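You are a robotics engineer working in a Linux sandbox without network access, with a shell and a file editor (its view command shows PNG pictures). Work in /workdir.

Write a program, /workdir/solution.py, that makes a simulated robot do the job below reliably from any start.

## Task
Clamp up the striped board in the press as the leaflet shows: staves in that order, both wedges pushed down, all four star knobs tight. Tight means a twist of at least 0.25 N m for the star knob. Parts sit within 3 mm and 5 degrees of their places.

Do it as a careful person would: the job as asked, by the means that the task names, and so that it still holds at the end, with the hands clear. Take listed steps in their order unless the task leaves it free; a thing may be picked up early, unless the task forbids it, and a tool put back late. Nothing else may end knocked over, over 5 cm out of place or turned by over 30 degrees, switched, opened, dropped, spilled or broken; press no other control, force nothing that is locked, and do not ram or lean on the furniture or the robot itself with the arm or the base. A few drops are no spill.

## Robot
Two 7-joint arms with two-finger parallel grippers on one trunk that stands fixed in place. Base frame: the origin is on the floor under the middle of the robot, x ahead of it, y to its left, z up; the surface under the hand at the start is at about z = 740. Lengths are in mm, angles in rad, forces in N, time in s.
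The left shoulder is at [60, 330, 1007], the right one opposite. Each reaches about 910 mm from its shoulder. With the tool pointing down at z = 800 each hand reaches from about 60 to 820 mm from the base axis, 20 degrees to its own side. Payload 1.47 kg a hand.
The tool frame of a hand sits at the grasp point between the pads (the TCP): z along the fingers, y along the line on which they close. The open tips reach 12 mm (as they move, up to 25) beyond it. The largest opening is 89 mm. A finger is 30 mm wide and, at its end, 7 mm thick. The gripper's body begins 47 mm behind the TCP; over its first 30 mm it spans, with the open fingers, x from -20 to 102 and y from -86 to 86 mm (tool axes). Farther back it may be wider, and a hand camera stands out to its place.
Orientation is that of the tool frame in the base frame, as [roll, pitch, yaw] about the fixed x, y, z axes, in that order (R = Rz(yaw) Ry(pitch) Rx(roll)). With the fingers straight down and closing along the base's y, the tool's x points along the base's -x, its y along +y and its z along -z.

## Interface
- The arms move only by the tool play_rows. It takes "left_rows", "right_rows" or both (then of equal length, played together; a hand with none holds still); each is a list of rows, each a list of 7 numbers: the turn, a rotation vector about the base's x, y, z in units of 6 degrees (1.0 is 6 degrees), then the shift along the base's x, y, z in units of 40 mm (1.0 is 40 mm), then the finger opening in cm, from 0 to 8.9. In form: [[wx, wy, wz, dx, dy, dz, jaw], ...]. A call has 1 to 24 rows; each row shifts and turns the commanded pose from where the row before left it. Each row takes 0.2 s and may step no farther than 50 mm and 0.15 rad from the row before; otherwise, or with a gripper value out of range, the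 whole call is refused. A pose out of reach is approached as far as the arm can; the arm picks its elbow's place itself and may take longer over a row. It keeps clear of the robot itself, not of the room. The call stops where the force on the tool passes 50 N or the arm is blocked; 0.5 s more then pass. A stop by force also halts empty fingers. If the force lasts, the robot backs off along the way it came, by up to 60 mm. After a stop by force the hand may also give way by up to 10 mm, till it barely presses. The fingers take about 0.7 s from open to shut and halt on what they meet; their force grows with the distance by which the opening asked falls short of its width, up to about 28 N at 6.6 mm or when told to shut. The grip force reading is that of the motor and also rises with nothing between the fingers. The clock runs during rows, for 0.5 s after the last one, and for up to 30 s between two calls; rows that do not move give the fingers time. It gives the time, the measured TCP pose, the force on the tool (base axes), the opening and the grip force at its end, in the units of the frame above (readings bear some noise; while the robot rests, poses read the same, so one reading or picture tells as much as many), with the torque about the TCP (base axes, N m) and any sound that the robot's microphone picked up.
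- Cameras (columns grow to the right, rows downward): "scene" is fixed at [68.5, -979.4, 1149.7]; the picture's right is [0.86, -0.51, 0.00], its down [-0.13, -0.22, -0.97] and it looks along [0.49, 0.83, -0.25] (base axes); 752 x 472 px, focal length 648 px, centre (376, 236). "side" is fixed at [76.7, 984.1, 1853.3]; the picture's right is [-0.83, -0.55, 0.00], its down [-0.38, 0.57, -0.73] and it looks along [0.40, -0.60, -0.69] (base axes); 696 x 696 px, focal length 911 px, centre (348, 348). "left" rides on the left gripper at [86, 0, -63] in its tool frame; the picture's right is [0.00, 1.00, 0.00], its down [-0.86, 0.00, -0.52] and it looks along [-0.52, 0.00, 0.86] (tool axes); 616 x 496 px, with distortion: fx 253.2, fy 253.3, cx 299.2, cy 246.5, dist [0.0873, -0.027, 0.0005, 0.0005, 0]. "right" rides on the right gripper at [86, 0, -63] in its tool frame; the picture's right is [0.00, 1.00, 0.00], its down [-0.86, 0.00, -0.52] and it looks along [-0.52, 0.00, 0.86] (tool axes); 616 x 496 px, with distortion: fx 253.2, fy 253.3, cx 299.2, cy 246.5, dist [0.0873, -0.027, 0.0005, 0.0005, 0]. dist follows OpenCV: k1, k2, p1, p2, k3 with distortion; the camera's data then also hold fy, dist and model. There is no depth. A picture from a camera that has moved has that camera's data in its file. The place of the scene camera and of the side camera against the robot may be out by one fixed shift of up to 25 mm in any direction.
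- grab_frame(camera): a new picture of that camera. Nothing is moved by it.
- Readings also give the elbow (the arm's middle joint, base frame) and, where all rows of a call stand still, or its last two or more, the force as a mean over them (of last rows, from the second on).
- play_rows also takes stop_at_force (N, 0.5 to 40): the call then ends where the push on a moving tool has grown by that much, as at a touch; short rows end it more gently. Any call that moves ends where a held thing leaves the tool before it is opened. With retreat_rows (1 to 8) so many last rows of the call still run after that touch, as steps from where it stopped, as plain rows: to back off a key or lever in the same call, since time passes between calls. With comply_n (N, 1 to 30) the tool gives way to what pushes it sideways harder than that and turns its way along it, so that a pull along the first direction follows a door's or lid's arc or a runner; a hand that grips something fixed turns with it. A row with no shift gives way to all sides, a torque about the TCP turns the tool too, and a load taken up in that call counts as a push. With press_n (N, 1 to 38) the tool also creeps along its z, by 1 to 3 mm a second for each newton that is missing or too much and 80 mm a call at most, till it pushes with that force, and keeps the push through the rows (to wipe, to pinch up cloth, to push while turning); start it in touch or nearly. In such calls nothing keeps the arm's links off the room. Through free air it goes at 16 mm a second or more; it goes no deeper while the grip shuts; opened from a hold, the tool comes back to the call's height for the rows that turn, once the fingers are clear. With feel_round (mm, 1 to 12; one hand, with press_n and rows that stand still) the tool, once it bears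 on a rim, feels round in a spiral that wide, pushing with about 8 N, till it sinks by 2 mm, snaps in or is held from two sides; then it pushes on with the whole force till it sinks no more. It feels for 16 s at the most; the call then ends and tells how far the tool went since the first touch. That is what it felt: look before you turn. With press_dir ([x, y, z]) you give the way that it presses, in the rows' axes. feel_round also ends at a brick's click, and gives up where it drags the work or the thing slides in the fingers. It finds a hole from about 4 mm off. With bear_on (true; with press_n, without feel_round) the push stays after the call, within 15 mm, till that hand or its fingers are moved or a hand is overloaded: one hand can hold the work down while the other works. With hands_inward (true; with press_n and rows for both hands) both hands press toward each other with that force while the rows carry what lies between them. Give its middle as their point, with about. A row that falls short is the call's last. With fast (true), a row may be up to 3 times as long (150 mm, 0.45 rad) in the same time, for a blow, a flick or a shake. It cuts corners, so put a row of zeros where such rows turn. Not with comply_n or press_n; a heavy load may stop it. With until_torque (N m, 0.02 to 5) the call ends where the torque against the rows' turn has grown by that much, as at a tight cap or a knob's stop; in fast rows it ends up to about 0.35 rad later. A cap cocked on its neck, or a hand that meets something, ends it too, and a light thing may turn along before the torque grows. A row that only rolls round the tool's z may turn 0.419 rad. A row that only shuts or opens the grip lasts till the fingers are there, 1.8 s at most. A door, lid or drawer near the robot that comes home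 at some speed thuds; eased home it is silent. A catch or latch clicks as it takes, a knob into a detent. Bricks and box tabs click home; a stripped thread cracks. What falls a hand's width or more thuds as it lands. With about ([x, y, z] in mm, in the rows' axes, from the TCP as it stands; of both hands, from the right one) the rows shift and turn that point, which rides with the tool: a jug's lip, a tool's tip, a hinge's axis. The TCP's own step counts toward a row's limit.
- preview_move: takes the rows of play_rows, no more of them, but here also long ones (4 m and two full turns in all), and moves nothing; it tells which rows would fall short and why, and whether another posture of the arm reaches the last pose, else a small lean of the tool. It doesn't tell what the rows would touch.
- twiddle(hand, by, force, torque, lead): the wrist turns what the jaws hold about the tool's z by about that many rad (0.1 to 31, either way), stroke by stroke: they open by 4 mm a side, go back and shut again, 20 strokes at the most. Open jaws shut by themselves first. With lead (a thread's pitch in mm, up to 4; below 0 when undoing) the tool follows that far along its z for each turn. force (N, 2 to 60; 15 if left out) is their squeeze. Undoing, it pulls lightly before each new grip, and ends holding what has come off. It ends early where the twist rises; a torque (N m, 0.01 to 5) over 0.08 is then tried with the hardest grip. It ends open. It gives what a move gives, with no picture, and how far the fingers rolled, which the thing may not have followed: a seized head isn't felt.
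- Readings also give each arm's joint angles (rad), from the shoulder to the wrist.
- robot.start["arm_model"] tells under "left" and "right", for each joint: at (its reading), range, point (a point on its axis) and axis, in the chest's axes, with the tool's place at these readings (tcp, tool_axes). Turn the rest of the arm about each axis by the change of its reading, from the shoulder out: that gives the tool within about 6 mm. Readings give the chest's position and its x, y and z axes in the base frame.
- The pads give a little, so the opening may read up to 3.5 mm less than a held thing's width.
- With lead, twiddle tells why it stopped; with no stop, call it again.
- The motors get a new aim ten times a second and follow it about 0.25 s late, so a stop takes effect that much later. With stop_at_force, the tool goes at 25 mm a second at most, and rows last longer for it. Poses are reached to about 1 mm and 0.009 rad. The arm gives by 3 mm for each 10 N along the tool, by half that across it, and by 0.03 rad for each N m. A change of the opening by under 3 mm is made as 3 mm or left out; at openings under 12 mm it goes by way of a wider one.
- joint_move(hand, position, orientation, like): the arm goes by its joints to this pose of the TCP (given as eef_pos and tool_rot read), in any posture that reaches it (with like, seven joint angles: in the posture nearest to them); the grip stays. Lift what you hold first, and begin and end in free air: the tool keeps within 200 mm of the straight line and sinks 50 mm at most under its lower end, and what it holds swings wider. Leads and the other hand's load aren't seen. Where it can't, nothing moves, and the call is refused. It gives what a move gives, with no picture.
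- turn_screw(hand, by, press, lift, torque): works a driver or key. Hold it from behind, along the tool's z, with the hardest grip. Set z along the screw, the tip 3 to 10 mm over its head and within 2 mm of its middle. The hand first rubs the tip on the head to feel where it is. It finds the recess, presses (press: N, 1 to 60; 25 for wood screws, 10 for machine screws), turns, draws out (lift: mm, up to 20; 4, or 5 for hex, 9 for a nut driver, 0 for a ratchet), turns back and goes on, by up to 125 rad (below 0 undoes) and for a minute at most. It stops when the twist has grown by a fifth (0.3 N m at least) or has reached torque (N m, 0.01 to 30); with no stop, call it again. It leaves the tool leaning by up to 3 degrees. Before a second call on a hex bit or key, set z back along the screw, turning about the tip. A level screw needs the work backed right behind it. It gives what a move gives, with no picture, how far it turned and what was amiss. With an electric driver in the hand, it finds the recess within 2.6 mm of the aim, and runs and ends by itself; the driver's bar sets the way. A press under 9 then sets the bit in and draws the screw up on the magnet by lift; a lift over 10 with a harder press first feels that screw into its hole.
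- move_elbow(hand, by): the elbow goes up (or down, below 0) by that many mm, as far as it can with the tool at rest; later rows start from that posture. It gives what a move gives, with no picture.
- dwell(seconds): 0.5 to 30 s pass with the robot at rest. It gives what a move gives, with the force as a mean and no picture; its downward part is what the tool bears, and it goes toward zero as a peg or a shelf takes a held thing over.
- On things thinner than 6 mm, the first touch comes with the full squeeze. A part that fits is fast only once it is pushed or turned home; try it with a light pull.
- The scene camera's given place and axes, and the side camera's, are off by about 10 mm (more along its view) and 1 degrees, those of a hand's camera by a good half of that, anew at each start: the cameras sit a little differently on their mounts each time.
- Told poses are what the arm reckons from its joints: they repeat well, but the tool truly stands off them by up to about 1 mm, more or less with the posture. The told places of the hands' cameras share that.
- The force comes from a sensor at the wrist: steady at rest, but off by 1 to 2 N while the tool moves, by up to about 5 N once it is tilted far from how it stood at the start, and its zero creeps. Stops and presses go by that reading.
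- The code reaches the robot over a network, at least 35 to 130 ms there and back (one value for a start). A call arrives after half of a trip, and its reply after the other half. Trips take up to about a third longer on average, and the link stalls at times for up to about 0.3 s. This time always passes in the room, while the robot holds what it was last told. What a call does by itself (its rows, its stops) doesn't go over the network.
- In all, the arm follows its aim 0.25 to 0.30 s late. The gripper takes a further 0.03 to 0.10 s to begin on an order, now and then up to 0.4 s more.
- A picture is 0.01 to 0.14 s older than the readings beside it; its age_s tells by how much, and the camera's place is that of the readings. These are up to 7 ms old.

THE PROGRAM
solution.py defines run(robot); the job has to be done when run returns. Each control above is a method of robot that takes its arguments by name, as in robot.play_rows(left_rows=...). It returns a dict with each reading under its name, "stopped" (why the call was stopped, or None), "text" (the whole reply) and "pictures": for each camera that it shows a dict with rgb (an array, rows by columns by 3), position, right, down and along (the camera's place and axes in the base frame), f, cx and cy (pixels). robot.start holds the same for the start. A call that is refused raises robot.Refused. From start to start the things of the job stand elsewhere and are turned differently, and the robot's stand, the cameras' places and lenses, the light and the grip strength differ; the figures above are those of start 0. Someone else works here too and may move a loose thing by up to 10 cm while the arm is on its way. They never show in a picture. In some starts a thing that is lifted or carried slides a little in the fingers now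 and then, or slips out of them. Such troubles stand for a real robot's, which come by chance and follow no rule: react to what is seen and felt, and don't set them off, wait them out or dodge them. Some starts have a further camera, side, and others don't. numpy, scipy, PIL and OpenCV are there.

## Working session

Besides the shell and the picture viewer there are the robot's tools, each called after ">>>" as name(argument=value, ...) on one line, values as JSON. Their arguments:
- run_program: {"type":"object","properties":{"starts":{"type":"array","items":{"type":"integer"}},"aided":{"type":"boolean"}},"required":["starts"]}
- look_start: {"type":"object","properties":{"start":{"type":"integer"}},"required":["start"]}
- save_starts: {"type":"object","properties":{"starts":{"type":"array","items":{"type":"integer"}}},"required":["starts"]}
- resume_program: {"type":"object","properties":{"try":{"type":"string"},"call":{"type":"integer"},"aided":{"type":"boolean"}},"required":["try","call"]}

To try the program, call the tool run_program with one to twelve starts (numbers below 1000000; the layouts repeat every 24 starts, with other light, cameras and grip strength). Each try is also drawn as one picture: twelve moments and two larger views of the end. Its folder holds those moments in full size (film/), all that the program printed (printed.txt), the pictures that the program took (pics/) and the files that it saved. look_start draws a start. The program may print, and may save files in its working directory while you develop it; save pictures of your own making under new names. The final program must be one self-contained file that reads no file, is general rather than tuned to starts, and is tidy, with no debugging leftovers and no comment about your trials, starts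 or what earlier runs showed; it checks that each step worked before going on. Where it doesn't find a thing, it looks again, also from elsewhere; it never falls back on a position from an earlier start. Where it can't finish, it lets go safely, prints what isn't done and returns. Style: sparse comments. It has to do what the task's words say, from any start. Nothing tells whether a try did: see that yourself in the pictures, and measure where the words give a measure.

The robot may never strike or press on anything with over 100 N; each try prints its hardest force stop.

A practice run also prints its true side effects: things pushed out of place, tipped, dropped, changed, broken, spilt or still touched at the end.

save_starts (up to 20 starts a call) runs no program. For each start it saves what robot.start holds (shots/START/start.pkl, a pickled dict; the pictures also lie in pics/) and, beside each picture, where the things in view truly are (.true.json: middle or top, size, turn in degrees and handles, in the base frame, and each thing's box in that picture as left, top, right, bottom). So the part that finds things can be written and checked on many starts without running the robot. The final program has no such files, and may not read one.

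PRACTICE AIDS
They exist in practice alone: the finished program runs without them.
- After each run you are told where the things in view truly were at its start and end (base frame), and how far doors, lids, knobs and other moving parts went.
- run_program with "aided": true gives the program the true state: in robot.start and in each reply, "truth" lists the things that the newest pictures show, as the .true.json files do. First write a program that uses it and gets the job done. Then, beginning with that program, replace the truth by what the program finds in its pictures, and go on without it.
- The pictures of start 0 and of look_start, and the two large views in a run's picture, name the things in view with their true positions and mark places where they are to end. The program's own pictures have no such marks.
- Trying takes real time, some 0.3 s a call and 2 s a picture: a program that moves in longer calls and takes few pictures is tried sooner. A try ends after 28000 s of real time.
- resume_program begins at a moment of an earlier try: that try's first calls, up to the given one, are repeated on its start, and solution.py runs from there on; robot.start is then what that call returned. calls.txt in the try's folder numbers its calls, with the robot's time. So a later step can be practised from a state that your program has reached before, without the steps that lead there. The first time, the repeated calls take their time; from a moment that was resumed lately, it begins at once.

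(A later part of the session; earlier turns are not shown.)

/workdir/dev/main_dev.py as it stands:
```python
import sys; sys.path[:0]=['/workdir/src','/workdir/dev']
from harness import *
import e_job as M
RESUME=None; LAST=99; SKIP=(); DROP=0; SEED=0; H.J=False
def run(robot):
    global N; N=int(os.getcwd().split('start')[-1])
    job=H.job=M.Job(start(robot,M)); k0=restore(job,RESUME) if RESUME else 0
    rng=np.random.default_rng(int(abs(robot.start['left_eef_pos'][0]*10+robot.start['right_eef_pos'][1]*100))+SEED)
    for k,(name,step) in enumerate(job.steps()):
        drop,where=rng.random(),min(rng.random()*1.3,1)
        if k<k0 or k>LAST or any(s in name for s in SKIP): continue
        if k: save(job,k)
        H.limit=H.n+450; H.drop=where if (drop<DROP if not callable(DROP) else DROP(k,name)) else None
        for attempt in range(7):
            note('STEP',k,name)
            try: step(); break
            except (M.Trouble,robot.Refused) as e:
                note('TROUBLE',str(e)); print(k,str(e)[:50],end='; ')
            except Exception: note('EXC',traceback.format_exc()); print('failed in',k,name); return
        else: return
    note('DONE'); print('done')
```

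>>> run_program(starts=[312,313,314,315,316,317,318,319,320,321,322,323])

```text
start 312: the program ran to its end; ended at 1570 s after 979 calls; force stops 0; side effects: none; picture: runs/031_start312/film.png
truly, at the start (base frame, mm): walnut stave middle [709.0, 430.0, 751.0], turned -97.0 degrees; ash stave middle [863.0, 462.0, 751.0], turned 91.0 degrees; padauk stave middle [546.0, 383.0, 751.0], turned -95.0 degrees; walnut stave middle [659.0, 419.0, 751.0], turned -89.0 degrees; padauk stave middle [400.0, 230.0, 751.0], turned 128.0 degrees; ash stave middle [607.0, 395.0, 751.0], turned 92.0 degrees; walnut stave middle [641.0, -76.0, 751.0], turned 7.0 degrees; yellow wedge middle [738.0, -370.0, 765.0], turned 172.0 degrees; blue clamping bar middle [393.0, -9.0, 751.0], turned 59.0 degrees; yellow wedge middle [676.0, -412.0, 765.0], turned 103.0 degrees; blue clamping bar middle [379.0, -221.0, 751.0], turned 5.0 degrees; star knob middle [677.0, -230.0, 771.0], turned -93.0 degrees; star knob middle [673.0, -300.0, 771.0], turned -93.0 degrees; star knob middle [747.0, -233.0, 771.0], turned -93.0 degrees; star knob middle [743.0, -303.0, 771.0], turned -93.0 degrees; cell cover middle [440.0, -810.0, 751.0], turned -90.0 degrees
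truly, at the end (base frame, mm): walnut stave middle [721.0, 98.0, 769.0], turned -90.0 degrees; ash stave middle [617.0, 99.0, 769.0], turned -90.0 degrees; padauk stave middle [674.0, 99.0, 769.0], turned 90.0 degrees; walnut stave middle [657.0, 101.0, 769.0], turned -90.0 degrees; padauk stave middle [640.0, 99.0, 769.0], turned 90.0 degrees; ash stave middle [697.0, 99.0, 769.0], turned 90.0 degrees; walnut stave middle [593.0, 100.0, 769.0], turned -90.0 degrees; yellow wedge middle [568.0, 58.0, 783.0], turned -90.0 degrees; blue clamping bar middle [647.0, 4.0, 791.0], turned -90.0 degrees; yellow wedge middle [568.0, 143.0, 783.0], turned -90.0 degrees; blue clamping bar middle [648.0, 194.0, 791.0], turned 90.0 degrees; star knob middle [549.0, 195.0, 813.0], turned -105.0 degrees; star knob middle [745.0, 195.0, 813.0], turned 24.0 degrees; star knob middle [745.0, 5.0, 813.0], turned -138.0 degrees; star knob middle [549.0, 5.0, 813.0], turned -78.0 degrees; cell cover middle [440.0, -810.0, 751.0], turned -90.0 degrees
The board is clamped up.

start 313: the program ran to its end; ended at 1373 s after 849 calls; force stops 0; side effects: none; picture: runs/031_start313/film.png
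truly, at the start (base frame, mm): walnut stave middle [717.0, 355.0, 751.0], turned -100.0 degrees; ash stave middle [800.0, 278.0, 751.0], turned -78.0 degrees; padauk stave middle [551.0, 350.0, 751.0], turned -90.0 degrees; walnut stave middle [648.0, 358.0, 751.0], turned -89.0 degrees; padauk stave middle [393.0, 165.0, 751.0], turned 57.0 degrees; ash stave middle [600.0, 416.0, 751.0], turned -86.0 degrees; walnut stave middle [439.0, -277.0, 751.0], turned 77.0 degrees; yellow wedge middle [802.0, -434.0, 765.0], turned -130.0 degrees; blue clamping bar middle [703.0, -159.0, 751.0], turned 131.0 degrees; yellow wedge middle [914.0, -245.0, 765.0], turned 151.0 degrees; blue clamping bar middle [383.0, -24.0, 751.0], turned 66.0 degrees; star knob middle [641.0, -327.0, 771.0], turned -80.0 degrees; star knob middle [653.0, -396.0, 771.0], turned -80.0 degrees; star knob middle [710.0, -315.0, 771.0], turned -80.0 degrees; star knob middle [722.0, -384.0, 771.0], turned -80.0 degrees; cell cover middle [440.0, -860.0, 751.0], turned -90.0 degrees
truly, at the end (base frame, mm): walnut stave middle [721.0, 50.0, 769.0], turned 90.0 degrees; ash stave middle [617.0, 50.0, 769.0], turned -90.0 degrees; padauk stave middle [674.0, 49.0, 769.0], turned -90.0 degrees; walnut stave middle [657.0, 50.0, 769.0], turned -90.0 degrees; padauk stave middle [640.0, 51.0, 769.0], turned 90.0 degrees; ash stave middle [697.0, 49.0, 769.0], turned -90.0 degrees; walnut stave middle [593.0, 50.0, 769.0], turned 90.0 degrees; yellow wedge middle [568.0, 8.0, 783.0], turned -90.0 degrees; blue clamping bar middle [648.0, -45.0, 791.0], turned 90.0 degrees; yellow wedge middle [568.0, 93.0, 783.0], turned -90.0 degrees; blue clamping bar middle [647.0, 146.0, 791.0], turned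 90.0 degrees; star knob middle [745.0, 145.0, 813.0], turned 176.0 degrees; star knob middle [549.0, 145.0, 813.0], turned 74.0 degrees; star knob middle [745.0, -45.0, 813.0], turned -155.0 degrees; star knob middle [549.0, -45.0, 813.0], turned 179.0 degrees; cell cover middle [440.0, -860.0, 751.0], turned -90.0 degrees
The board is clamped up.

start 314: the program ran to its end; ended at 1408 s after 892 calls; force stops 0; side effects: none; picture: runs/031_start314/film.png
truly, at the start (base frame, mm): walnut stave middle [333.0, 236.0, 751.0], turned 100.0 degrees; ash stave middle [753.0, 361.0, 751.0], turned -69.0 degrees; padauk stave middle [557.0, 409.0, 751.0], turned 94.0 degrees; walnut stave middle [658.0, 323.0, 751.0], turned -89.0 degrees; padauk stave middle [516.0, 320.0, 751.0], turned -91.0 degrees; ash stave middle [604.0, 350.0, 751.0], turned -90.0 degrees; walnut stave middle [399.0, -179.0, 751.0], turned -175.0 degrees; yellow wedge middle [555.0, -179.0, 765.0], turned -146.0 degrees; blue clamping bar middle [374.0, -35.0, 751.0], turned 135.0 degrees; yellow wedge middle [665.0, -443.0, 765.0], turned -152.0 degrees; blue clamping bar middle [716.0, -176.0, 751.0], turned -90.0 degrees; star knob middle [671.0, -293.0, 771.0], turned -93.0 degrees; star knob middle [668.0, -363.0, 771.0], turned -93.0 degrees; star knob middle [741.0, -296.0, 771.0], turned -93.0 degrees; star knob middle [738.0, -366.0, 771.0], turned -93.0 degrees; cell cover middle [440.0, -860.0, 751.0], turned -90.0 degrees
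truly, at the end (base frame, mm): walnut stave middle [593.0, 50.0, 769.0], turned 90.0 degrees; ash stave middle [697.0, 49.0, 769.0], turned -90.0 degrees; padauk stave middle [640.0, 49.0, 769.0], turned -90.0 degrees; walnut stave middle [721.0, 50.0, 769.0], turned 90.0 degrees; padauk stave middle [674.0, 49.0, 769.0], turned -90.0 degrees; ash stave middle [617.0, 50.0, 769.0], turned -90.0 degrees; walnut stave middle [657.0, 50.0, 769.0], turned -90.0 degrees; yellow wedge middle [568.0, 93.0, 783.0], turned -90.0 degrees; blue clamping bar middle [648.0, 145.0, 791.0], turned -90.0 degrees; yellow wedge middle [568.0, 8.0, 783.0], turned -90.0 degrees; blue clamping bar middle [648.0, -45.0, 791.0], turned -90.0 degrees; star knob middle [549.0, 145.0, 813.0], turned 50.0 degrees; star knob middle [745.0, 145.0, 813.0], turned 33.0 degrees; star knob middle [549.0, -45.0, 813.0], turned 149.0 degrees; star knob middle [745.0, -45.0, 813.0], turned 177.0 degrees; cell cover middle [440.0, -860.0, 751.0], turned -90.0 degrees
put on a back knob: the knob cannot be set in its place as it is held
The board is clamped up.

start 315: the program ran to its end; ended at 1637 s after 985 calls; force stops 0; side effects: none; picture: runs/031_start315/film.png
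truly, at the start (base frame, mm): walnut stave middle [725.0, 481.0, 751.0], turned -103.0 degrees; ash stave middle [886.0, 529.0, 751.0], turned 80.0 degrees; padauk stave middle [382.0, 416.0, 751.0], turned -44.0 degrees; walnut stave middle [644.0, 415.0, 751.0], turned 102.0 degrees; padauk stave middle [493.0, 486.0, 751.0], turned -89.0 degrees; ash stave middle [562.0, 511.0, 751.0], turned 99.0 degrees; walnut stave middle [376.0, -11.0, 751.0], turned -89.0 degrees; yellow wedge middle [862.0, -166.0, 765.0], turned 38.0 degrees; blue clamping bar middle [671.0, -35.0, 751.0], turned -94.0 degrees; yellow wedge middle [868.0, -259.0, 765.0], turned 7.0 degrees; blue clamping bar middle [645.0, -89.0, 751.0], turned -90.0 degrees; star knob middle [690.0, -190.0, 771.0], turned -90.0 degrees; star knob middle [690.0, -260.0, 771.0], turned -90.0 degrees; star knob middle [760.0, -190.0, 771.0], turned -90.0 degrees; star knob middle [760.0, -260.0, 771.0], turned -90.0 degrees; cell cover middle [440.0, -760.0, 751.0], turned -90.0 degrees
truly, at the end (base frame, mm): walnut stave middle [721.0, 150.0, 769.0], turned -90.0 degrees; ash stave middle [617.0, 150.0, 769.0], turned -90.0 degrees; padauk stave middle [640.0, 149.0, 769.0], turned -90.0 degrees; walnut stave middle [657.0, 150.0, 769.0], turned 90.0 degrees; padauk stave middle [674.0, 150.0, 769.0], turned -90.0 degrees; ash stave middle [697.0, 150.0, 769.0], turned 90.0 degrees; walnut stave middle [593.0, 150.0, 769.0], turned 90.0 degrees; yellow wedge middle [568.0, 191.0, 783.0], turned -90.0 degrees; blue clamping bar middle [647.0, 245.0, 791.0], turned -90.0 degrees; yellow wedge middle [568.0, 107.0, 783.0], turned -90.0 degrees; blue clamping bar middle [647.0, 55.0, 791.0], turned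 -90.0 degrees; star knob middle [549.0, 245.0, 813.0], turned -126.0 degrees; star knob middle [745.0, 245.0, 813.0], turned 125.0 degrees; star knob middle [745.0, 55.0, 813.0], turned -119.0 degrees; star knob middle [549.0, 55.0, 813.0], turned 28.0 degrees; cell cover middle [440.0, -760.0, 751.0], turned -90.0 degrees
lay stave 7 (walnut): the walnut cannot be set in its place as it is held
The board is clamped up.

start 316: the program ran to its end; ended at 1539 s after 951 calls; force stops 0; side effects: none; picture: runs/031_start316/film.png
truly, at the start (base frame, mm): walnut stave middle [705.0, 413.0, 751.0], turned -92.0 degrees; ash stave middle [780.0, 416.0, 751.0], turned 104.0 degrees; padauk stave middle [597.0, 479.0, 751.0], turned -91.0 degrees; walnut stave middle [636.0, 452.0, 751.0], turned -89.0 degrees; padauk stave middle [472.0, 456.0, 751.0], turned -79.0 degrees; ash stave middle [361.0, 194.0, 751.0], turned 115.0 degrees; walnut stave middle [389.0, -226.0, 751.0], turned 96.0 degrees; yellow wedge middle [842.0, -263.0, 765.0], turned 44.0 degrees; blue clamping bar middle [604.0, -31.0, 751.0], turned -101.0 degrees; yellow wedge middle [557.0, -347.0, 765.0], turned 10.0 degrees; blue clamping bar middle [681.0, -103.0, 751.0], turned -89.0 degrees; star knob middle [671.0, -176.0, 771.0], turned -84.0 degrees; star knob middle [678.0, -246.0, 771.0], turned -84.0 degrees; star knob middle [741.0, -169.0, 771.0], turned -84.0 degrees; star knob middle [748.0, -239.0, 771.0], turned -84.0 degrees; cell cover middle [440.0, -760.0, 751.0], turned -90.0 degrees
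truly, at the end (base frame, mm): walnut stave middle [721.0, 151.0, 769.0], turned -90.0 degrees; ash stave middle [617.0, 150.0, 769.0], turned -90.0 degrees; padauk stave middle [640.0, 151.0, 769.0], turned -90.0 degrees; walnut stave middle [657.0, 149.0, 769.0], turned -90.0 degrees; padauk stave middle [674.0, 149.0, 769.0], turned -90.0 degrees; ash stave middle [697.0, 150.0, 769.0], turned -90.0 degrees; walnut stave middle [593.0, 151.0, 769.0], turned 90.0 degrees; yellow wedge middle [568.0, 191.0, 783.0], turned -90.0 degrees; blue clamping bar middle [648.0, 55.0, 791.0], turned -90.0 degrees; yellow wedge middle [568.0, 108.0, 783.0], turned -90.0 degrees; blue clamping bar middle [648.0, 246.0, 791.0], turned -90.0 degrees; star knob middle [549.0, 245.0, 813.0], turned 63.0 degrees; star knob middle [745.0, 245.0, 813.0], turned -16.0 degrees; star knob middle [745.0, 55.0, 813.0], turned -70.0 degrees; star knob middle [549.0, 55.0, 813.0], turned -29.0 degrees; cell cover middle [440.0, -760.0, 751.0], turned -90.0 degrees
lay stave 1 (walnut): the walnut is not in its place
lay stave 2 (ash): the fingers did not close on the ash
The board is clamped up.

start 317: the program ran to its end; ended at 1414 s after 817 calls; force stops 0; side effects: none; picture: runs/031_start317/film.png
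truly, at the start (base frame, mm): walnut stave middle [707.0, 458.0, 751.0], turned -83.0 degrees; ash stave middle [793.0, 372.0, 751.0], turned 98.0 degrees; padauk stave middle [373.0, 317.0, 751.0], turned 11.0 degrees; walnut stave middle [628.0, 442.0, 751.0], turned -85.0 degrees; padauk stave middle [423.0, 523.0, 751.0], turned 157.0 degrees; ash stave middle [573.0, 438.0, 751.0], turned -93.0 degrees; walnut stave middle [352.0, -154.0, 751.0], turned 167.0 degrees; yellow wedge middle [552.0, -122.0, 765.0], turned -93.0 degrees; blue clamping bar middle [424.0, 117.0, 751.0], turned -13.0 degrees; yellow wedge middle [481.0, -42.0, 765.0], turned -148.0 degrees; blue clamping bar middle [684.0, -346.0, 751.0], turned -99.0 degrees; star knob middle [754.0, -179.0, 771.0], turned -99.0 degrees; star knob middle [743.0, -248.0, 771.0], turned -99.0 degrees; star knob middle [823.0, -190.0, 771.0], turned -99.0 degrees; star knob middle [812.0, -259.0, 771.0], turned -99.0 degrees; cell cover middle [440.0, -760.0, 751.0], turned -90.0 degrees
truly, at the end (base frame, mm): walnut stave middle [721.0, 150.0, 769.0], turned -90.0 degrees; ash stave middle [617.0, 151.0, 769.0], turned 90.0 degrees; padauk stave middle [640.0, 151.0, 769.0], turned 90.0 degrees; walnut stave middle [657.0, 150.0, 769.0], turned 90.0 degrees; padauk stave middle [674.0, 149.0, 769.0], turned 90.0 degrees; ash stave middle [697.0, 151.0, 769.0], turned -90.0 degrees; walnut stave middle [593.0, 150.0, 769.0], turned 90.0 degrees; yellow wedge middle [568.0, 107.0, 783.0], turned -90.0 degrees; blue clamping bar middle [648.0, 245.0, 791.0], turned 90.0 degrees; yellow wedge middle [568.0, 192.0, 783.0], turned -90.0 degrees; blue clamping bar middle [647.0, 55.0, 791.0], turned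 -89.0 degrees; star knob middle [745.0, 245.0, 813.0], turned -127.0 degrees; star knob middle [549.0, 55.0, 813.0], turned -31.0 degrees; star knob middle [745.0, 55.0, 813.0], turned -104.0 degrees; star knob middle [549.0, 245.0, 813.0], turned -42.0 degrees; cell cover middle [440.0, -760.0, 751.0], turned -90.0 degrees
The board is clamped up.

start 318: the program ran to its end; ended at 1613 s after 999 calls; force stops 0; side effects: none; picture: runs/031_start318/film.png
truly, at the start (base frame, mm): walnut stave middle [720.0, 389.0, 751.0], turned -75.0 degrees; ash stave middle [809.0, 313.0, 751.0], turned -95.0 degrees; padauk stave middle [534.0, 381.0, 751.0], turned -100.0 degrees; walnut stave middle [658.0, 350.0, 751.0], turned -90.0 degrees; padauk stave middle [374.0, 154.0, 751.0], turned -150.0 degrees; ash stave middle [612.0, 367.0, 751.0], turned -91.0 degrees; walnut stave middle [446.0, -200.0, 751.0], turned 158.0 degrees; yellow wedge middle [841.0, -238.0, 765.0], turned 56.0 degrees; blue clamping bar middle [690.0, -168.0, 751.0], turned -105.0 degrees; yellow wedge middle [404.0, -331.0, 765.0], turned 16.0 degrees; blue clamping bar middle [357.0, 44.0, 751.0], turned -87.0 degrees; star knob middle [739.0, -328.0, 771.0], turned -83.0 degrees; star knob middle [747.0, -397.0, 771.0], turned -83.0 degrees; star knob middle [809.0, -319.0, 771.0], turned -83.0 degrees; star knob middle [817.0, -389.0, 771.0], turned -83.0 degrees
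truly, at the end (base frame, mm): walnut stave middle [721.0, 49.0, 769.0], turned -90.0 degrees; ash stave middle [617.0, 49.0, 769.0], turned -90.0 degrees; padauk stave middle [674.0, 49.0, 769.0], turned -90.0 degrees; walnut stave middle [657.0, 49.0, 769.0], turned -90.0 degrees; padauk stave middle [640.0, 50.0, 769.0], turned -90.0 degrees; ash stave middle [697.0, 48.0, 769.0], turned 90.0 degrees; walnut stave middle [593.0, 51.0, 769.0], turned 90.0 degrees; yellow wedge middle [568.0, 93.0, 783.0], turned -90.0 degrees; blue clamping bar middle [647.0, -44.0, 791.0], turned -90.0 degrees; yellow wedge middle [568.0, 8.0, 783.0], turned -90.0 degrees; blue clamping bar middle [648.0, 144.0, 791.0], turned -90.0 degrees; star knob middle [549.0, -45.0, 813.0], turned -35.0 degrees; star knob middle [549.0, 145.0, 813.0], turned 178.0 degrees; star knob middle [745.0, 145.0, 813.0], turned -45.0 degrees; star knob middle [745.0, -45.0, 813.0], turned -66.0 degrees; cell cover middle [440.0, -860.0, 751.0], turned -90.0 degrees
lay stave 1 (walnut): the walnut slipped out
lay stave 1 (walnut): the walnut is not in its place
lay a bar: the fingers did not close on the bar
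push the wedges down again: the wedge is not down
push the wedges down again: the wedge is not down
push the wedges down again: the wedge is not down
The board is clamped up.

start 319: the program ran to its end; ended at 1343 s after 853 calls; force stops 0; side effects: none; picture: runs/031_start319/film.png
truly, at the start (base frame, mm): walnut stave middle [759.0, 337.0, 751.0], turned -89.0 degrees; ash stave middle [857.0, 372.0, 751.0], turned -76.0 degrees; padauk stave middle [558.0, 336.0, 751.0], turned -88.0 degrees; walnut stave middle [716.0, 334.0, 751.0], turned -90.0 degrees; padauk stave middle [412.0, 280.0, 751.0], turned -68.0 degrees; ash stave middle [608.0, 338.0, 751.0], turned -92.0 degrees; walnut stave middle [373.0, 42.0, 751.0], turned -107.0 degrees; yellow wedge middle [520.0, -255.0, 765.0], turned -5.0 degrees; blue clamping bar middle [691.0, -143.0, 751.0], turned -84.0 degrees; yellow wedge middle [547.0, -432.0, 765.0], turned 71.0 degrees; blue clamping bar middle [425.0, -231.0, 751.0], turned 165.0 degrees; star knob middle [685.0, -222.0, 771.0], turned -87.0 degrees; star knob middle [689.0, -292.0, 771.0], turned -87.0 degrees; star knob middle [755.0, -218.0, 771.0], turned -87.0 degrees; star knob middle [759.0, -288.0, 771.0], turned -87.0 degrees; knob holder middle [675.0, -258.0, 755.0], turned -87.0 degrees
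truly, at the end (base frame, mm): walnut stave middle [657.0, 49.0, 769.0], turned -90.0 degrees; ash stave middle [617.0, 50.0, 769.0], turned 90.0 degrees; padauk stave middle [674.0, 49.0, 769.0], turned -90.0 degrees; walnut stave middle [721.0, 49.0, 769.0], turned 90.0 degrees; padauk stave middle [640.0, 50.0, 769.0], turned 90.0 degrees; ash stave middle [697.0, 49.0, 769.0], turned -90.0 degrees; walnut stave middle [593.0, 51.0, 769.0], turned -90.0 degrees; yellow wedge middle [568.0, 8.0, 783.0], turned -90.0 degrees; blue clamping bar middle [648.0, -44.0, 791.0], turned -90.0 degrees; yellow wedge middle [568.0, 93.0, 783.0], turned -90.0 degrees; blue clamping bar middle [648.0, 145.0, 791.0], turned -90.0 degrees; star knob middle [745.0, 145.0, 813.0], turned -85.0 degrees; star knob middle [549.0, 145.0, 813.0], turned -24.0 degrees; star knob middle [745.0, -45.0, 813.0], turned -155.0 degrees; star knob middle [549.0, -45.0, 813.0], turned 77.0 degrees; cell cover middle [440.0, -860.0, 751.0], turned -90.0 degrees
The board is clamped up.

start 320: the program ran to its end; ended at 1358 s after 839 calls; force stops 0; side effects: none; picture: runs/031_start320/film.png
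truly, at the start (base frame, mm): walnut stave middle [490.0, 368.0, 751.0], turned 98.0 degrees; ash stave middle [802.0, 445.0, 751.0], turned 62.0 degrees; padauk stave middle [553.0, 408.0, 751.0], turned -86.0 degrees; walnut stave middle [679.0, 383.0, 751.0], turned -78.0 degrees; padauk stave middle [369.0, 343.0, 751.0], turned -119.0 degrees; ash stave middle [610.0, 406.0, 751.0], turned -93.0 degrees; walnut stave middle [466.0, -234.0, 751.0], turned 21.0 degrees; yellow wedge middle [444.0, 44.0, 765.0], turned 45.0 degrees; blue clamping bar middle [693.0, -93.0, 751.0], turned -84.0 degrees; yellow wedge middle [626.0, -394.0, 765.0], turned -142.0 degrees; blue clamping bar middle [670.0, -154.0, 751.0], turned -90.0 degrees; star knob middle [762.0, -233.0, 771.0], turned -83.0 degrees; star knob middle [770.0, -303.0, 771.0], turned -83.0 degrees; star knob middle [832.0, -225.0, 771.0], turned -83.0 degrees; star knob middle [840.0, -295.0, 771.0], turned -83.0 degrees
truly, at the end (base frame, mm): walnut stave middle [657.0, 99.0, 769.0], turned 90.0 degrees; ash stave middle [617.0, 101.0, 769.0], turned -90.0 degrees; padauk stave middle [674.0, 99.0, 769.0], turned -90.0 degrees; walnut stave middle [721.0, 101.0, 769.0], turned -90.0 degrees; padauk stave middle [640.0, 99.0, 769.0], turned -90.0 degrees; ash stave middle [697.0, 100.0, 769.0], turned -90.0 degrees; walnut stave middle [593.0, 100.0, 769.0], turned 90.0 degrees; yellow wedge middle [568.0, 143.0, 783.0], turned -90.0 degrees; blue clamping bar middle [647.0, 6.0, 791.0], turned -90.0 degrees; yellow wedge middle [568.0, 58.0, 783.0], turned -90.0 degrees; blue clamping bar middle [647.0, 194.0, 791.0], turned -90.0 degrees; star knob middle [549.0, 5.0, 813.0], turned 46.0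 degrees; star knob middle [549.0, 195.0, 813.0], turned -2.0 degrees; star knob middle [745.0, 5.0, 813.0], turned -84.0 degrees; star knob middle [745.0, 195.0, 813.0], turned -167.0 degrees; cell cover middle [440.0, -810.0, 751.0], turned -90.0 degrees
The board is clamped up.

start 321: the program ran to its end; ended at 1389 s after 902 calls; force stops 0; side effects: none; picture: runs/031_start321/film.png
truly, at the start (base frame, mm): walnut stave middle [769.0, 321.0, 751.0], turned -108.0 degrees; ash stave middle [913.0, 337.0, 751.0], turned -48.0 degrees; padauk stave middle [390.0, 222.0, 751.0], turned 77.0 degrees; walnut stave middle [608.0, 341.0, 751.0], turned 97.0 degrees; padauk stave middle [505.0, 350.0, 751.0], turned -90.0 degrees; ash stave middle [463.0, 156.0, 751.0], turned -91.0 degrees; walnut stave middle [408.0, -229.0, 751.0], turned 152.0 degrees; yellow wedge middle [438.0, -88.0, 765.0], turned -83.0 degrees; blue clamping bar middle [635.0, -134.0, 751.0], turned -92.0 degrees; yellow wedge middle [679.0, -213.0, 765.0], turned 108.0 degrees; blue clamping bar middle [603.0, -490.0, 751.0], turned 53.0 degrees; star knob middle [690.0, -290.0, 771.0], turned -90.0 degrees; star knob middle [690.0, -360.0, 771.0], turned -90.0 degrees; star knob middle [760.0, -290.0, 771.0], turned -90.0 degrees; star knob middle [760.0, -360.0, 771.0], turned -90.0 degrees; cell cover middle [440.0, -860.0, 751.0], turned -90.0 degrees
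truly, at the end (base frame, mm): walnut stave middle [657.0, 49.0, 769.0], turned -90.0 degrees; ash stave middle [617.0, 49.0, 769.0], turned -90.0 degrees; padauk stave middle [640.0, 51.0, 769.0], turned 90.0 degrees; walnut stave middle [721.0, 49.0, 769.0], turned -90.0 degrees; padauk stave middle [674.0, 48.0, 769.0], turned -90.0 degrees; ash stave middle [697.0, 50.0, 769.0], turned -90.0 degrees; walnut stave middle [593.0, 51.0, 769.0], turned 90.0 degrees; yellow wedge middle [568.0, 8.0, 783.0], turned -90.0 degrees; blue clamping bar middle [648.0, -44.0, 791.0], turned -90.0 degrees; yellow wedge middle [568.0, 93.0, 783.0], turned -90.0 degrees; blue clamping bar middle [647.0, 145.0, 791.0], turned 90.0 degrees; star knob middle [549.0, 145.0, 813.0], turned 24.0 degrees; star knob middle [745.0, 145.0, 813.0], turned -95.0 degrees; star knob middle [549.0, -45.0, 813.0], turned 92.0 degrees; star knob middle [745.0, -45.0, 813.0], turned -125.0 degrees; cell cover middle [440.0, -860.0, 751.0], turned -90.0 degrees
lay stave 1 (walnut): the fingers did not close on the walnut
The board is clamped up.

start 322: the program ran to its end; ended at 1593 s after 1005 calls; force stops 0; side effects: none; picture: runs/031_start322/film.png
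truly, at the start (base frame, mm): walnut stave middle [710.0, 305.0, 751.0], turned -92.0 degrees; ash stave middle [754.0, 279.0, 751.0], turned -90.0 degrees; padauk stave middle [563.0, 423.0, 751.0], turned -122.0 degrees; walnut stave middle [900.0, 337.0, 751.0], turned 94.0 degrees; padauk stave middle [380.0, 139.0, 751.0], turned 91.0 degrees; ash stave middle [569.0, 189.0, 751.0], turned 21.0 degrees; walnut stave middle [379.0, -337.0, 751.0], turned -23.0 degrees; yellow wedge middle [892.0, -388.0, 765.0], turned -76.0 degrees; blue clamping bar middle [584.0, -174.0, 751.0], turned -102.0 degrees; yellow wedge middle [461.0, -96.0, 765.0], turned -62.0 degrees; blue clamping bar middle [676.0, -253.0, 751.0], turned -86.0 degrees; star knob middle [691.0, -326.0, 771.0], turned -90.0 degrees; star knob middle [690.0, -396.0, 771.0], turned -90.0 degrees; star knob middle [761.0, -327.0, 771.0], turned -90.0 degrees; star knob middle [760.0, -397.0, 771.0], turned -90.0 degrees
truly, at the end (base frame, mm): walnut stave middle [657.0, -1.0, 769.0], turned -90.0 degrees; ash stave middle [617.0, 1.0, 769.0], turned 90.0 degrees; padauk stave middle [674.0, -1.0, 769.0], turned 90.0 degrees; walnut stave middle [593.0, 0.0, 769.0], turned -90.0 degrees; padauk stave middle [640.0, -1.0, 769.0], turned 90.0 degrees; ash stave middle [697.0, -1.0, 769.0], turned 90.0 degrees; walnut stave middle [721.0, 0.0, 769.0], turned -90.0 degrees; yellow wedge middle [568.0, 42.0, 783.0], turned -90.0 degrees; blue clamping bar middle [647.0, 95.0, 791.0], turned -90.0 degrees; yellow wedge middle [568.0, -41.0, 783.0], turned -90.0 degrees; blue clamping bar middle [648.0, -94.0, 791.0], turned -90.0 degrees; star knob middle [549.0, 95.0, 813.0], turned 175.0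 degrees; star knob middle [745.0, 95.0, 813.0], turned 157.0 degrees; star knob middle [549.0, -95.0, 813.0], turned 36.0 degrees; star knob middle [745.0, -95.0, 813.0], turned -120.0 degrees; walnut panel middle [550.0, 941.0, 749.0], turned -90.0 degrees
lay stave 2 (ash): the fingers did not close on the ash
lay stave 2 (ash): the ash slipped out
lay stave 7 (walnut): the walnut slipped out
set a wedge: the hand fell short
The board is clamped up.

start 323: the program ran to its end; ended at 1452 s after 925 calls; force stops 0; side effects: none; picture: runs/031_start323/film.png
truly, at the start (base frame, mm): walnut stave middle [724.0, 383.0, 751.0], turned 95.0 degrees; ash stave middle [908.0, 421.0, 751.0], turned 12.0 degrees; padauk stave middle [403.0, 416.0, 751.0], turned -71.0 degrees; walnut stave middle [654.0, 406.0, 751.0], turned -88.0 degrees; padauk stave middle [491.0, 503.0, 751.0], turned 93.0 degrees; ash stave middle [582.0, 435.0, 751.0], turned -101.0 degrees; walnut stave middle [364.0, -240.0, 751.0], turned -63.0 degrees; yellow wedge middle [701.0, -406.0, 765.0], turned 33.0 degrees; blue clamping bar middle [389.0, 42.0, 751.0], turned -125.0 degrees; yellow wedge middle [461.0, -265.0, 765.0], turned 145.0 degrees; blue clamping bar middle [572.0, -98.0, 751.0], turned -81.0 degrees; star knob middle [700.0, -245.0, 771.0], turned -91.0 degrees; star knob middle [699.0, -315.0, 771.0], turned -91.0 degrees; star knob middle [770.0, -246.0, 771.0], turned -91.0 degrees; star knob middle [769.0, -316.0, 771.0], turned -91.0 degrees; cell cover middle [440.0, -810.0, 751.0], turned -90.0 degrees
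truly, at the end (base frame, mm): walnut stave middle [721.0, 99.0, 769.0], turned 90.0 degrees; ash stave middle [617.0, 100.0, 769.0], turned 90.0 degrees; padauk stave middle [640.0, 99.0, 769.0], turned -90.0 degrees; walnut stave middle [657.0, 99.0, 769.0], turned -90.0 degrees; padauk stave middle [674.0, 99.0, 769.0], turned 90.0 degrees; ash stave middle [697.0, 100.0, 769.0], turned -90.0 degrees; walnut stave middle [593.0, 101.0, 769.0], turned -90.0 degrees; yellow wedge middle [568.0, 58.0, 783.0], turned -90.0 degrees; blue clamping bar middle [648.0, 194.0, 791.0], turned -90.0 degrees; yellow wedge middle [568.0, 142.0, 783.0], turned -90.0 degrees; blue clamping bar middle [648.0, 5.0, 791.0], turned -90.0 degrees; star knob middle [549.0, 5.0, 813.0], turned -117.0 degrees; star knob middle [745.0, 195.0, 813.0], turned -36.0 degrees; star knob middle [745.0, 5.0, 813.0], turned -78.0 degrees; star knob middle [549.0, 195.0, 813.0], turned -62.0 degrees; cell cover middle [440.0, -810.0, 751.0], turned -90.0 degrees
The board is clamped up.
```

```bash
cd /workdir; sed -e "s/if k<k0 or k>LAST/if k<k0 or k>{316:2,321:1,322:9,315:7}.get(N,99)/" -e "s/H.J=False/H.J=True/" dev/main_dev.py > solution.py
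```

```text
(no output)
```

>>> run_program(starts=[318,316,321,322], aided=true)

```text
start 318: the program ran to its end; ended at 1598 s after 971 calls; force stops 0; side effects: none; picture: runs/032_start318/film.png
truly, at the start (base frame, mm): walnut stave middle [720.0, 389.0, 751.0], turned -75.0 degrees; ash stave middle [809.0, 313.0, 751.0], turned -95.0 degrees; padauk stave middle [534.0, 381.0, 751.0], turned -100.0 degrees; walnut stave middle [658.0, 350.0, 751.0], turned -90.0 degrees; padauk stave middle [374.0, 154.0, 751.0], turned -150.0 degrees; ash stave middle [612.0, 367.0, 751.0], turned -91.0 degrees; walnut stave middle [446.0, -200.0, 751.0], turned 158.0 degrees; yellow wedge middle [841.0, -238.0, 765.0], turned 56.0 degrees; blue clamping bar middle [690.0, -168.0, 751.0], turned -105.0 degrees; yellow wedge middle [404.0, -331.0, 765.0], turned 16.0 degrees; blue clamping bar middle [357.0, 44.0, 751.0], turned -87.0 degrees; star knob middle [739.0, -328.0, 771.0], turned -83.0 degrees; star knob middle [747.0, -397.0, 771.0], turned -83.0 degrees; star knob middle [809.0, -319.0, 771.0], turned -83.0 degrees; star knob middle [817.0, -389.0, 771.0], turned -83.0 degrees
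truly, at the end (base frame, mm): walnut stave middle [593.0, 51.0, 769.0], turned 90.0 degrees; ash stave middle [617.0, 50.0, 769.0], turned -90.0 degrees; padauk stave middle [674.0, 49.0, 769.0], turned -90.0 degrees; walnut stave middle [657.0, 50.0, 769.0], turned -90.0 degrees; padauk stave middle [640.0, 51.0, 769.0], turned 90.0 degrees; ash stave middle [697.0, 50.0, 769.0], turned 90.0 degrees; walnut stave middle [721.0, 49.0, 769.0], turned -90.0 degrees; yellow wedge middle [568.0, 93.0, 783.0], turned -90.0 degrees; blue clamping bar middle [647.0, -45.0, 791.0], turned -90.0 degrees; yellow wedge middle [568.0, 8.0, 783.0], turned -90.0 degrees; blue clamping bar middle [647.0, 144.0, 791.0], turned -90.0 degrees; star knob middle [549.0, -45.0, 813.0], turned -44.0 degrees; star knob middle [549.0, 145.0, 813.0], turned 179.0 degrees; star knob middle [745.0, 145.0, 813.0], turned -167.0 degrees; star knob middle [745.0, -45.0, 813.0], turned -100.0 degrees; cell cover middle [440.0, -860.0, 751.0], turned -90.0 degrees
1 the stave came down on something; 1 the walnut slipped out; 5 the padauk is not in its place; done

start 316: the program ran to its end; ended at 357 s after 216 calls; force stops 0; side effects: none; picture: runs/032_start316/film.png
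truly, at the start (base frame, mm): walnut stave middle [705.0, 413.0, 751.0], turned -92.0 degrees; ash stave middle [780.0, 416.0, 751.0], turned 104.0 degrees; padauk stave middle [597.0, 479.0, 751.0], turned -91.0 degrees; walnut stave middle [636.0, 452.0, 751.0], turned -89.0 degrees; padauk stave middle [472.0, 456.0, 751.0], turned -79.0 degrees; ash stave middle [361.0, 194.0, 751.0], turned 115.0 degrees; walnut stave middle [389.0, -226.0, 751.0], turned 96.0 degrees; yellow wedge middle [842.0, -263.0, 765.0], turned 44.0 degrees; blue clamping bar middle [604.0, -31.0, 751.0], turned -101.0 degrees; yellow wedge middle [557.0, -347.0, 765.0], turned 10.0 degrees; blue clamping bar middle [681.0, -103.0, 751.0], turned -89.0 degrees; star knob middle [671.0, -176.0, 771.0], turned -84.0 degrees; star knob middle [678.0, -246.0, 771.0], turned -84.0 degrees; star knob middle [741.0, -169.0, 771.0], turned -84.0 degrees; star knob middle [748.0, -239.0, 771.0], turned -84.0 degrees; cell cover middle [440.0, -760.0, 751.0], turned -90.0 degrees
truly, at the end (base frame, mm): walnut stave middle [721.0, 150.0, 769.0], turned -90.0 degrees; ash stave middle [780.0, 416.0, 751.0], turned 104.0 degrees; padauk stave middle [597.0, 479.0, 751.0], turned -91.0 degrees; walnut stave middle [636.0, 452.0, 751.0], turned -89.0 degrees; padauk stave middle [472.0, 456.0, 751.0], turned -79.0 degrees; ash stave middle [697.0, 150.0, 769.0], turned -90.0 degrees; walnut stave middle [389.0, -226.0, 751.0], turned 96.0 degrees; yellow wedge middle [842.0, -263.0, 765.0], turned 44.0 degrees; blue clamping bar middle [604.0, -31.0, 751.0], turned -101.0 degrees; yellow wedge middle [557.0, -347.0, 765.0], turned 10.0 degrees; blue clamping bar middle [681.0, -103.0,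 751.0], turned -89.0 degrees; star knob middle [671.0, -176.0, 771.0], turned -84.0 degrees; star knob middle [678.0, -246.0, 771.0], turned -84.0 degrees; star knob middle [741.0, -169.0, 771.0], turned -84.0 degrees; star knob middle [748.0, -239.0, 771.0], turned -84.0 degrees; press leaflet middle [949.0, 208.0, 873.0], turned -92.0 degrees
1 the walnut is not in its place; 1 the walnut is not in its place; 1 the walnut is not in its place; 1 the walnut is not in its place; 1 the walnut is not in its place; 1 the walnut is not in its place; done

start 321: the program ran to its end; ended at 123 s after 65 calls; force stops 0; side effects: none; picture: runs/032_start321/film.png
truly, at the start (base frame, mm): walnut stave middle [769.0, 321.0, 751.0], turned -108.0 degrees; ash stave middle [913.0, 337.0, 751.0], turned -48.0 degrees; padauk stave middle [390.0, 222.0, 751.0], turned 77.0 degrees; walnut stave middle [608.0, 341.0, 751.0], turned 97.0 degrees; padauk stave middle [505.0, 350.0, 751.0], turned -90.0 degrees; ash stave middle [463.0, 156.0, 751.0], turned -91.0 degrees; walnut stave middle [408.0, -229.0, 751.0], turned 152.0 degrees; yellow wedge middle [438.0, -88.0, 765.0], turned -83.0 degrees; blue clamping bar middle [635.0, -134.0, 751.0], turned -92.0 degrees; yellow wedge middle [679.0, -213.0, 765.0], turned 108.0 degrees; blue clamping bar middle [603.0, -490.0, 751.0], turned 53.0 degrees; star knob middle [690.0, -290.0, 771.0], turned -90.0 degrees; star knob middle [690.0, -360.0, 771.0], turned -90.0 degrees; star knob middle [760.0, -290.0, 771.0], turned -90.0 degrees; star knob middle [760.0, -360.0, 771.0], turned -90.0 degrees; cell cover middle [440.0, -860.0, 751.0], turned -90.0 degrees
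truly, at the end (base frame, mm): walnut stave middle [769.0, 321.0, 751.0], turned -108.0 degrees; ash stave middle [913.0, 337.0, 751.0], turned -48.0 degrees; padauk stave middle [390.0, 222.0, 751.0], turned 77.0 degrees; walnut stave middle [721.0, 50.0, 769.0], turned 90.0 degrees; padauk stave middle [505.0, 350.0, 751.0], turned -90.0 degrees; ash stave middle [463.0, 156.0, 751.0], turned -91.0 degrees; walnut stave middle [408.0, -229.0, 751.0], turned 152.0 degrees; yellow wedge middle [438.0, -88.0, 765.0], turned -83.0 degrees; blue clamping bar middle [635.0, -134.0, 751.0], turned -92.0 degrees; yellow wedge middle [679.0, -213.0, 765.0], turned 108.0 degrees; blue clamping bar middle [603.0, -490.0, 751.0], turned 53.0 degrees; star knob middle [690.0, -290.0, 771.0], turned -90.0 degrees; star knob middle [690.0, -360.0, 771.0], turned -90.0 degrees; star knob middle [760.0, -290.0, 771.0], turned -90.0 degrees; star knob middle [760.0, -360.0, 771.0], turned -90.0 degrees; press leaflet middle [921.0, -31.0, 873.0], turned -85.0 degrees
done

start 322: the program ran to its end; ended at 561 s after 348 calls; force stops 0; side effects: none; picture: runs/032_start322/film.png
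truly, at the start (base frame, mm): walnut stave middle [710.0, 305.0, 751.0], turned -92.0 degrees; ash stave middle [754.0, 279.0, 751.0], turned -90.0 degrees; padauk stave middle [563.0, 423.0, 751.0], turned -122.0 degrees; walnut stave middle [900.0, 337.0, 751.0], turned 94.0 degrees; padauk stave middle [380.0, 139.0, 751.0], turned 91.0 degrees; ash stave middle [569.0, 189.0, 751.0], turned 21.0 degrees; walnut stave middle [379.0, -337.0, 751.0], turned -23.0 degrees; yellow wedge middle [892.0, -388.0, 765.0], turned -76.0 degrees; blue clamping bar middle [584.0, -174.0, 751.0], turned -102.0 degrees; yellow wedge middle [461.0, -96.0, 765.0], turned -62.0 degrees; blue clamping bar middle [676.0, -253.0, 751.0], turned -86.0 degrees; star knob middle [691.0, -326.0, 771.0], turned -90.0 degrees; star knob middle [690.0, -396.0, 771.0], turned -90.0 degrees; star knob middle [761.0, -327.0, 771.0], turned -90.0 degrees; star knob middle [760.0, -397.0, 771.0], turned -90.0 degrees
truly, at the end (base frame, mm): walnut stave middle [657.0, 0.0, 769.0], turned 90.0 degrees; ash stave middle [617.0, -1.0, 769.0], turned 90.0 degrees; padauk stave middle [674.0, 0.0, 769.0], turned -90.0 degrees; walnut stave middle [593.0, 0.0, 769.0], turned -90.0 degrees; padauk stave middle [640.0, -1.0, 769.0], turned 90.0 degrees; ash stave middle [697.0, 0.0, 769.0], turned 90.0 degrees; walnut stave middle [721.0, -1.0, 769.0], turned -90.0 degrees; yellow wedge middle [568.0, 42.0, 783.0], turned -90.0 degrees; blue clamping bar middle [584.0, -174.0, 751.0], turned -102.0 degrees; yellow wedge middle [568.0, -43.0, 784.0], turned -90.0 degrees; blue clamping bar middle [676.0, -253.0, 751.0], turned -86.0 degrees; star knob middle [691.0, -326.0, 771.0], turned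 -90.0 degrees; star knob middle [690.0, -396.0, 771.0], turned -90.0 degrees; star knob middle [761.0, -327.0, 771.0], turned -90.0 degrees; star knob middle [760.0, -397.0, 771.0], turned -90.0 degrees; walnut panel middle [550.0, 941.0, 749.0], turned -90.0 degrees
4 the fingers did not close on the walnut; 9 the hand fell short; done
```

```bash
cd /workdir; cp tmp/solution_v4.py solution.py; f() { grep -v -e '   \. ' -e ' view ' -e settle -e travel -e ' found' $1 | sed 's/  */ /g' | cut -c1-150; }; f runs/032_start316/log.txt | head -48; echo; grep -e ' touch' -e ' pressed' -e 'wedges' runs/032_start318/log.txt | cut -c1-70; grep -e confirm runs/032_start318/log.txt | cut -c1-80
```

```text
 0 0.0 STEP 0 find the press and the parts
 17 29.2 press <731.8 150.1 740.0 | 0.0 0.0 -0.2> 0.86 <4.9 -1.1 10.2 | -0.3 0.1 0.3>
 34 61.7 press <729.9 150.6 740.0 | 0.0 0.0 0.1> 0.93 <0.4 1.1 -3.8 | 0.3 0.5 -0.2>
 34 61.7 STEP 1 lay stave 1 (walnut)
 34 61.7 plan left walnut True 2.70 <705.2 414.1 751.0 | 0.0 0.0 88.1> <706.0 438.1 769.0 y88.1 t0.0> 40.00 <710.8 150.4 769.0 | 0.0 0.0 90.0>
 39 85.6 update walnut 0.91 <704.9 414.4 751.0 | 0.0 0.0 87.5> [-0.3 0.3 0. ]
 39 85.6 update walnut 0.90 <634.9 453.5 751.0 | 0.0 0.0 90.9> [-0.2 -0.4 0. ]
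 39 85.6 update ash 0.94 <780.1 417.6 751.0 | 0.0 0.0 103.5> [-0.1 0.9 0. ]
 39 85.6 update padauk 0.85 <595.8 480.7 751.0 | 0.0 0.0 89.4> [-1.7 0.3 0. ]
 45 94.2 gap 18.00 18.00
 51 101.1 hold 0.73 <-0.5 0.0 0.0 | -0.0 -0.0 -0.2> 0.79 <-0.5 -0.1 0.7 | 0.0 -0.2 -0.2> slid
 51 101.1 local press 0.68 314.99 <-0.1 0.1 0.0 | 0.0 0.0 -0.1>
 53 105.8 lower [0.3 0.3 0.9]
 61 119.4 pushed 0.96 [-1. 0.1 0.2]
 65 122.7 confirm walnut 0.55 0.95 [2.8 5.1 8. ] 0.04
 65 122.7 TROUBLE the walnut is not in its place
 65 122.7 STEP 1 lay stave 1 (walnut)
 65 122.7 dropped walnut <724.7 155.5 777.0 | 2.5 -0.3 89.7>
 75 135.8 located walnut 0.93 <721.3 150.3 770.4 y-90.2 t0.0>
 80 149.4 pushed 0.95 [-1.9 0.2 0.3]
 84 152.6 confirm walnut 0.51 0.94 [3. 5.1 8. ] 0.04
 84 152.6 TROUBLE the walnut is not in its place
 84 152.6 STEP 1 lay stave 1 (walnut)
 84 152.6 dropped walnut <724.8 155.4 777.0 | 2.6 -0.2 89.8>
 94 167.3 located walnut 0.90 <720.9 150.0 770.1 | 0.0 0.0 89.8>
 102 183.9 pushed 0.86 [-1.8 0.1 0.3]
 106 187.1 confirm walnut 0.54 0.95 [2.9 4.5 7.9] 0.06
 106 187.1 TROUBLE the walnut is not in its place
 106 187.1 STEP 1 lay stave 1 (walnut)
 106 187.1 dropped walnut <724.7 154.8 776.9 | 3.1 -0.6 89.5>
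 116 200.4 located walnut 0.93 <721.2 150.3 770.5 y-90.2 t0.0>
 121 214.8 pushed 0.86 [-1.5 -0.1 0.3]
 125 218.0 confirm walnut 0.55 0.94 [2.8 4.5 7.6] 0.05
 125 218.0 TROUBLE the walnut is not in its place
 125 218.0 STEP 1 lay stave 1 (walnut)
 125 218.0 dropped walnut <724.6 154.8 776.6 | 2.6 -0.6 89.6>
 135 231.3 located walnut 0.93 <721.4 149.9 770.0 y-90.2 t0.0>
 141 246.6 pushed 0.96 [-0.7 -0.2 0.3]
 145 250.6 confirm walnut 0.53 0.95 [3. 4.4 7.9] 0.05
 145 250.6 TROUBLE the walnut is not in its place
 145 250.6 STEP 1 lay stave 1 (walnut)
 145 250.6 dropped walnut <724.8 154.7 776.9 | 2.6 -0.4 89.7>
 155 263.9 located walnut 0.91 <721.2 150.4 771.4 | 0.0 0.0 89.8>
 160 277.4 pushed 0.86 [-1.2 -0.6 0.6]
 164 280.6 confirm walnut 0.51 0.95 [2.8 5.4 8.2] 0.05
 164 280.6 TROUBLE the walnut is not in its place
 164 280.6 STEP 1 lay stave 1 (walnut)
 164 280.6 dropped walnut <724.7 155.7 777.2 | 2.8 -0.3 89.8>

 443  695.9 STEP 10 push the wedges down
 447  702.5 touch -0.30 [-0.2  0.4  0.7]
 448  706.8 pressed -0.20 [-0.3  0.4  0.3]
 452  713.4 touch 0.00 [-0.2  0.2  0.5]
 453  718.1 pressed 0.10 [-0.2  0.6  0.1]
 457  724.7 touch -0.10 [-0.2  0.9  0.1]
 458  728.8 pressed -0.30 [-0.3  0.3  0.8]
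 462  735.3 touch -0.10 [-0.2  0.4  0.4]
 463  739.9 pressed 0.20 [-0.4  0.5  0.2]
 744 1185.2 STEP 19 push the wedges down again
 748 1193.3 touch 0.60 [-0.4  0.7  0.3]
 749 1197.5 pressed -0.20 [0.1 0.5 0.4]
 756 1206.6 touch 0.40 [-0.4  1.   0.4]
 757 1211.1 pressed -0.20 [-0.6  1.1  0.6]
 958 1566.9 STEP 26 push the wedges down again
 962 1576.0 touch 3.70 [-0.2 -0.5 -0.5]
 963 1580.4 pressed 3.00 [-0.8 -0.2  0.4]
 967 1586.8 touch 3.30 [-0.6 -0.7 -1.2]
 968 1591.0 pressed 2.60 [-0.6 -0.6 -0.1]
 142  235.9 confirm walnut 0.78 0.97 [-0.2 -1.1  1.1] 0.05
 172  281.0 confirm ash 0.53 0.75 [-0.6 -0.5  1.3] 0.03
 203  325.9 confirm padauk 0.77 0.83 [-0.3 -1.5  1.2] 0.01
 235  370.4 confirm walnut 0.77 0.83 [-0.6 -0.1  1.2] 0.02
 261  409.9 confirm padauk 0.13 0.34 [-1.7 -0.8 -5.1] 0.02
 281  440.4 confirm padauk 0.67 0.83 [-0.4 -0.3  0.3] 0.07
 321  517.8 confirm ash 0.70 0.76 [-0.6  0.2  1.2] 0.03
 353  561.3 confirm walnut 0.76 0.84 [-0.9 -1.   1. ] 0.01
 386  614.1 confirm wedge 0.81 0.81 [ 0.4 -0.   0.6] 0.01
 443  695.9 confirm wedge 0.77 0.77 [ 0.1 -0.7  1. ] 0.01
 486  769.0 confirm bar 0.92 0.95 [0.2 0.4 0.5] 0.01
 507  803.5 confirm bar 0.86 0.94 [-1.3  0.1  1. ] 0.01
```

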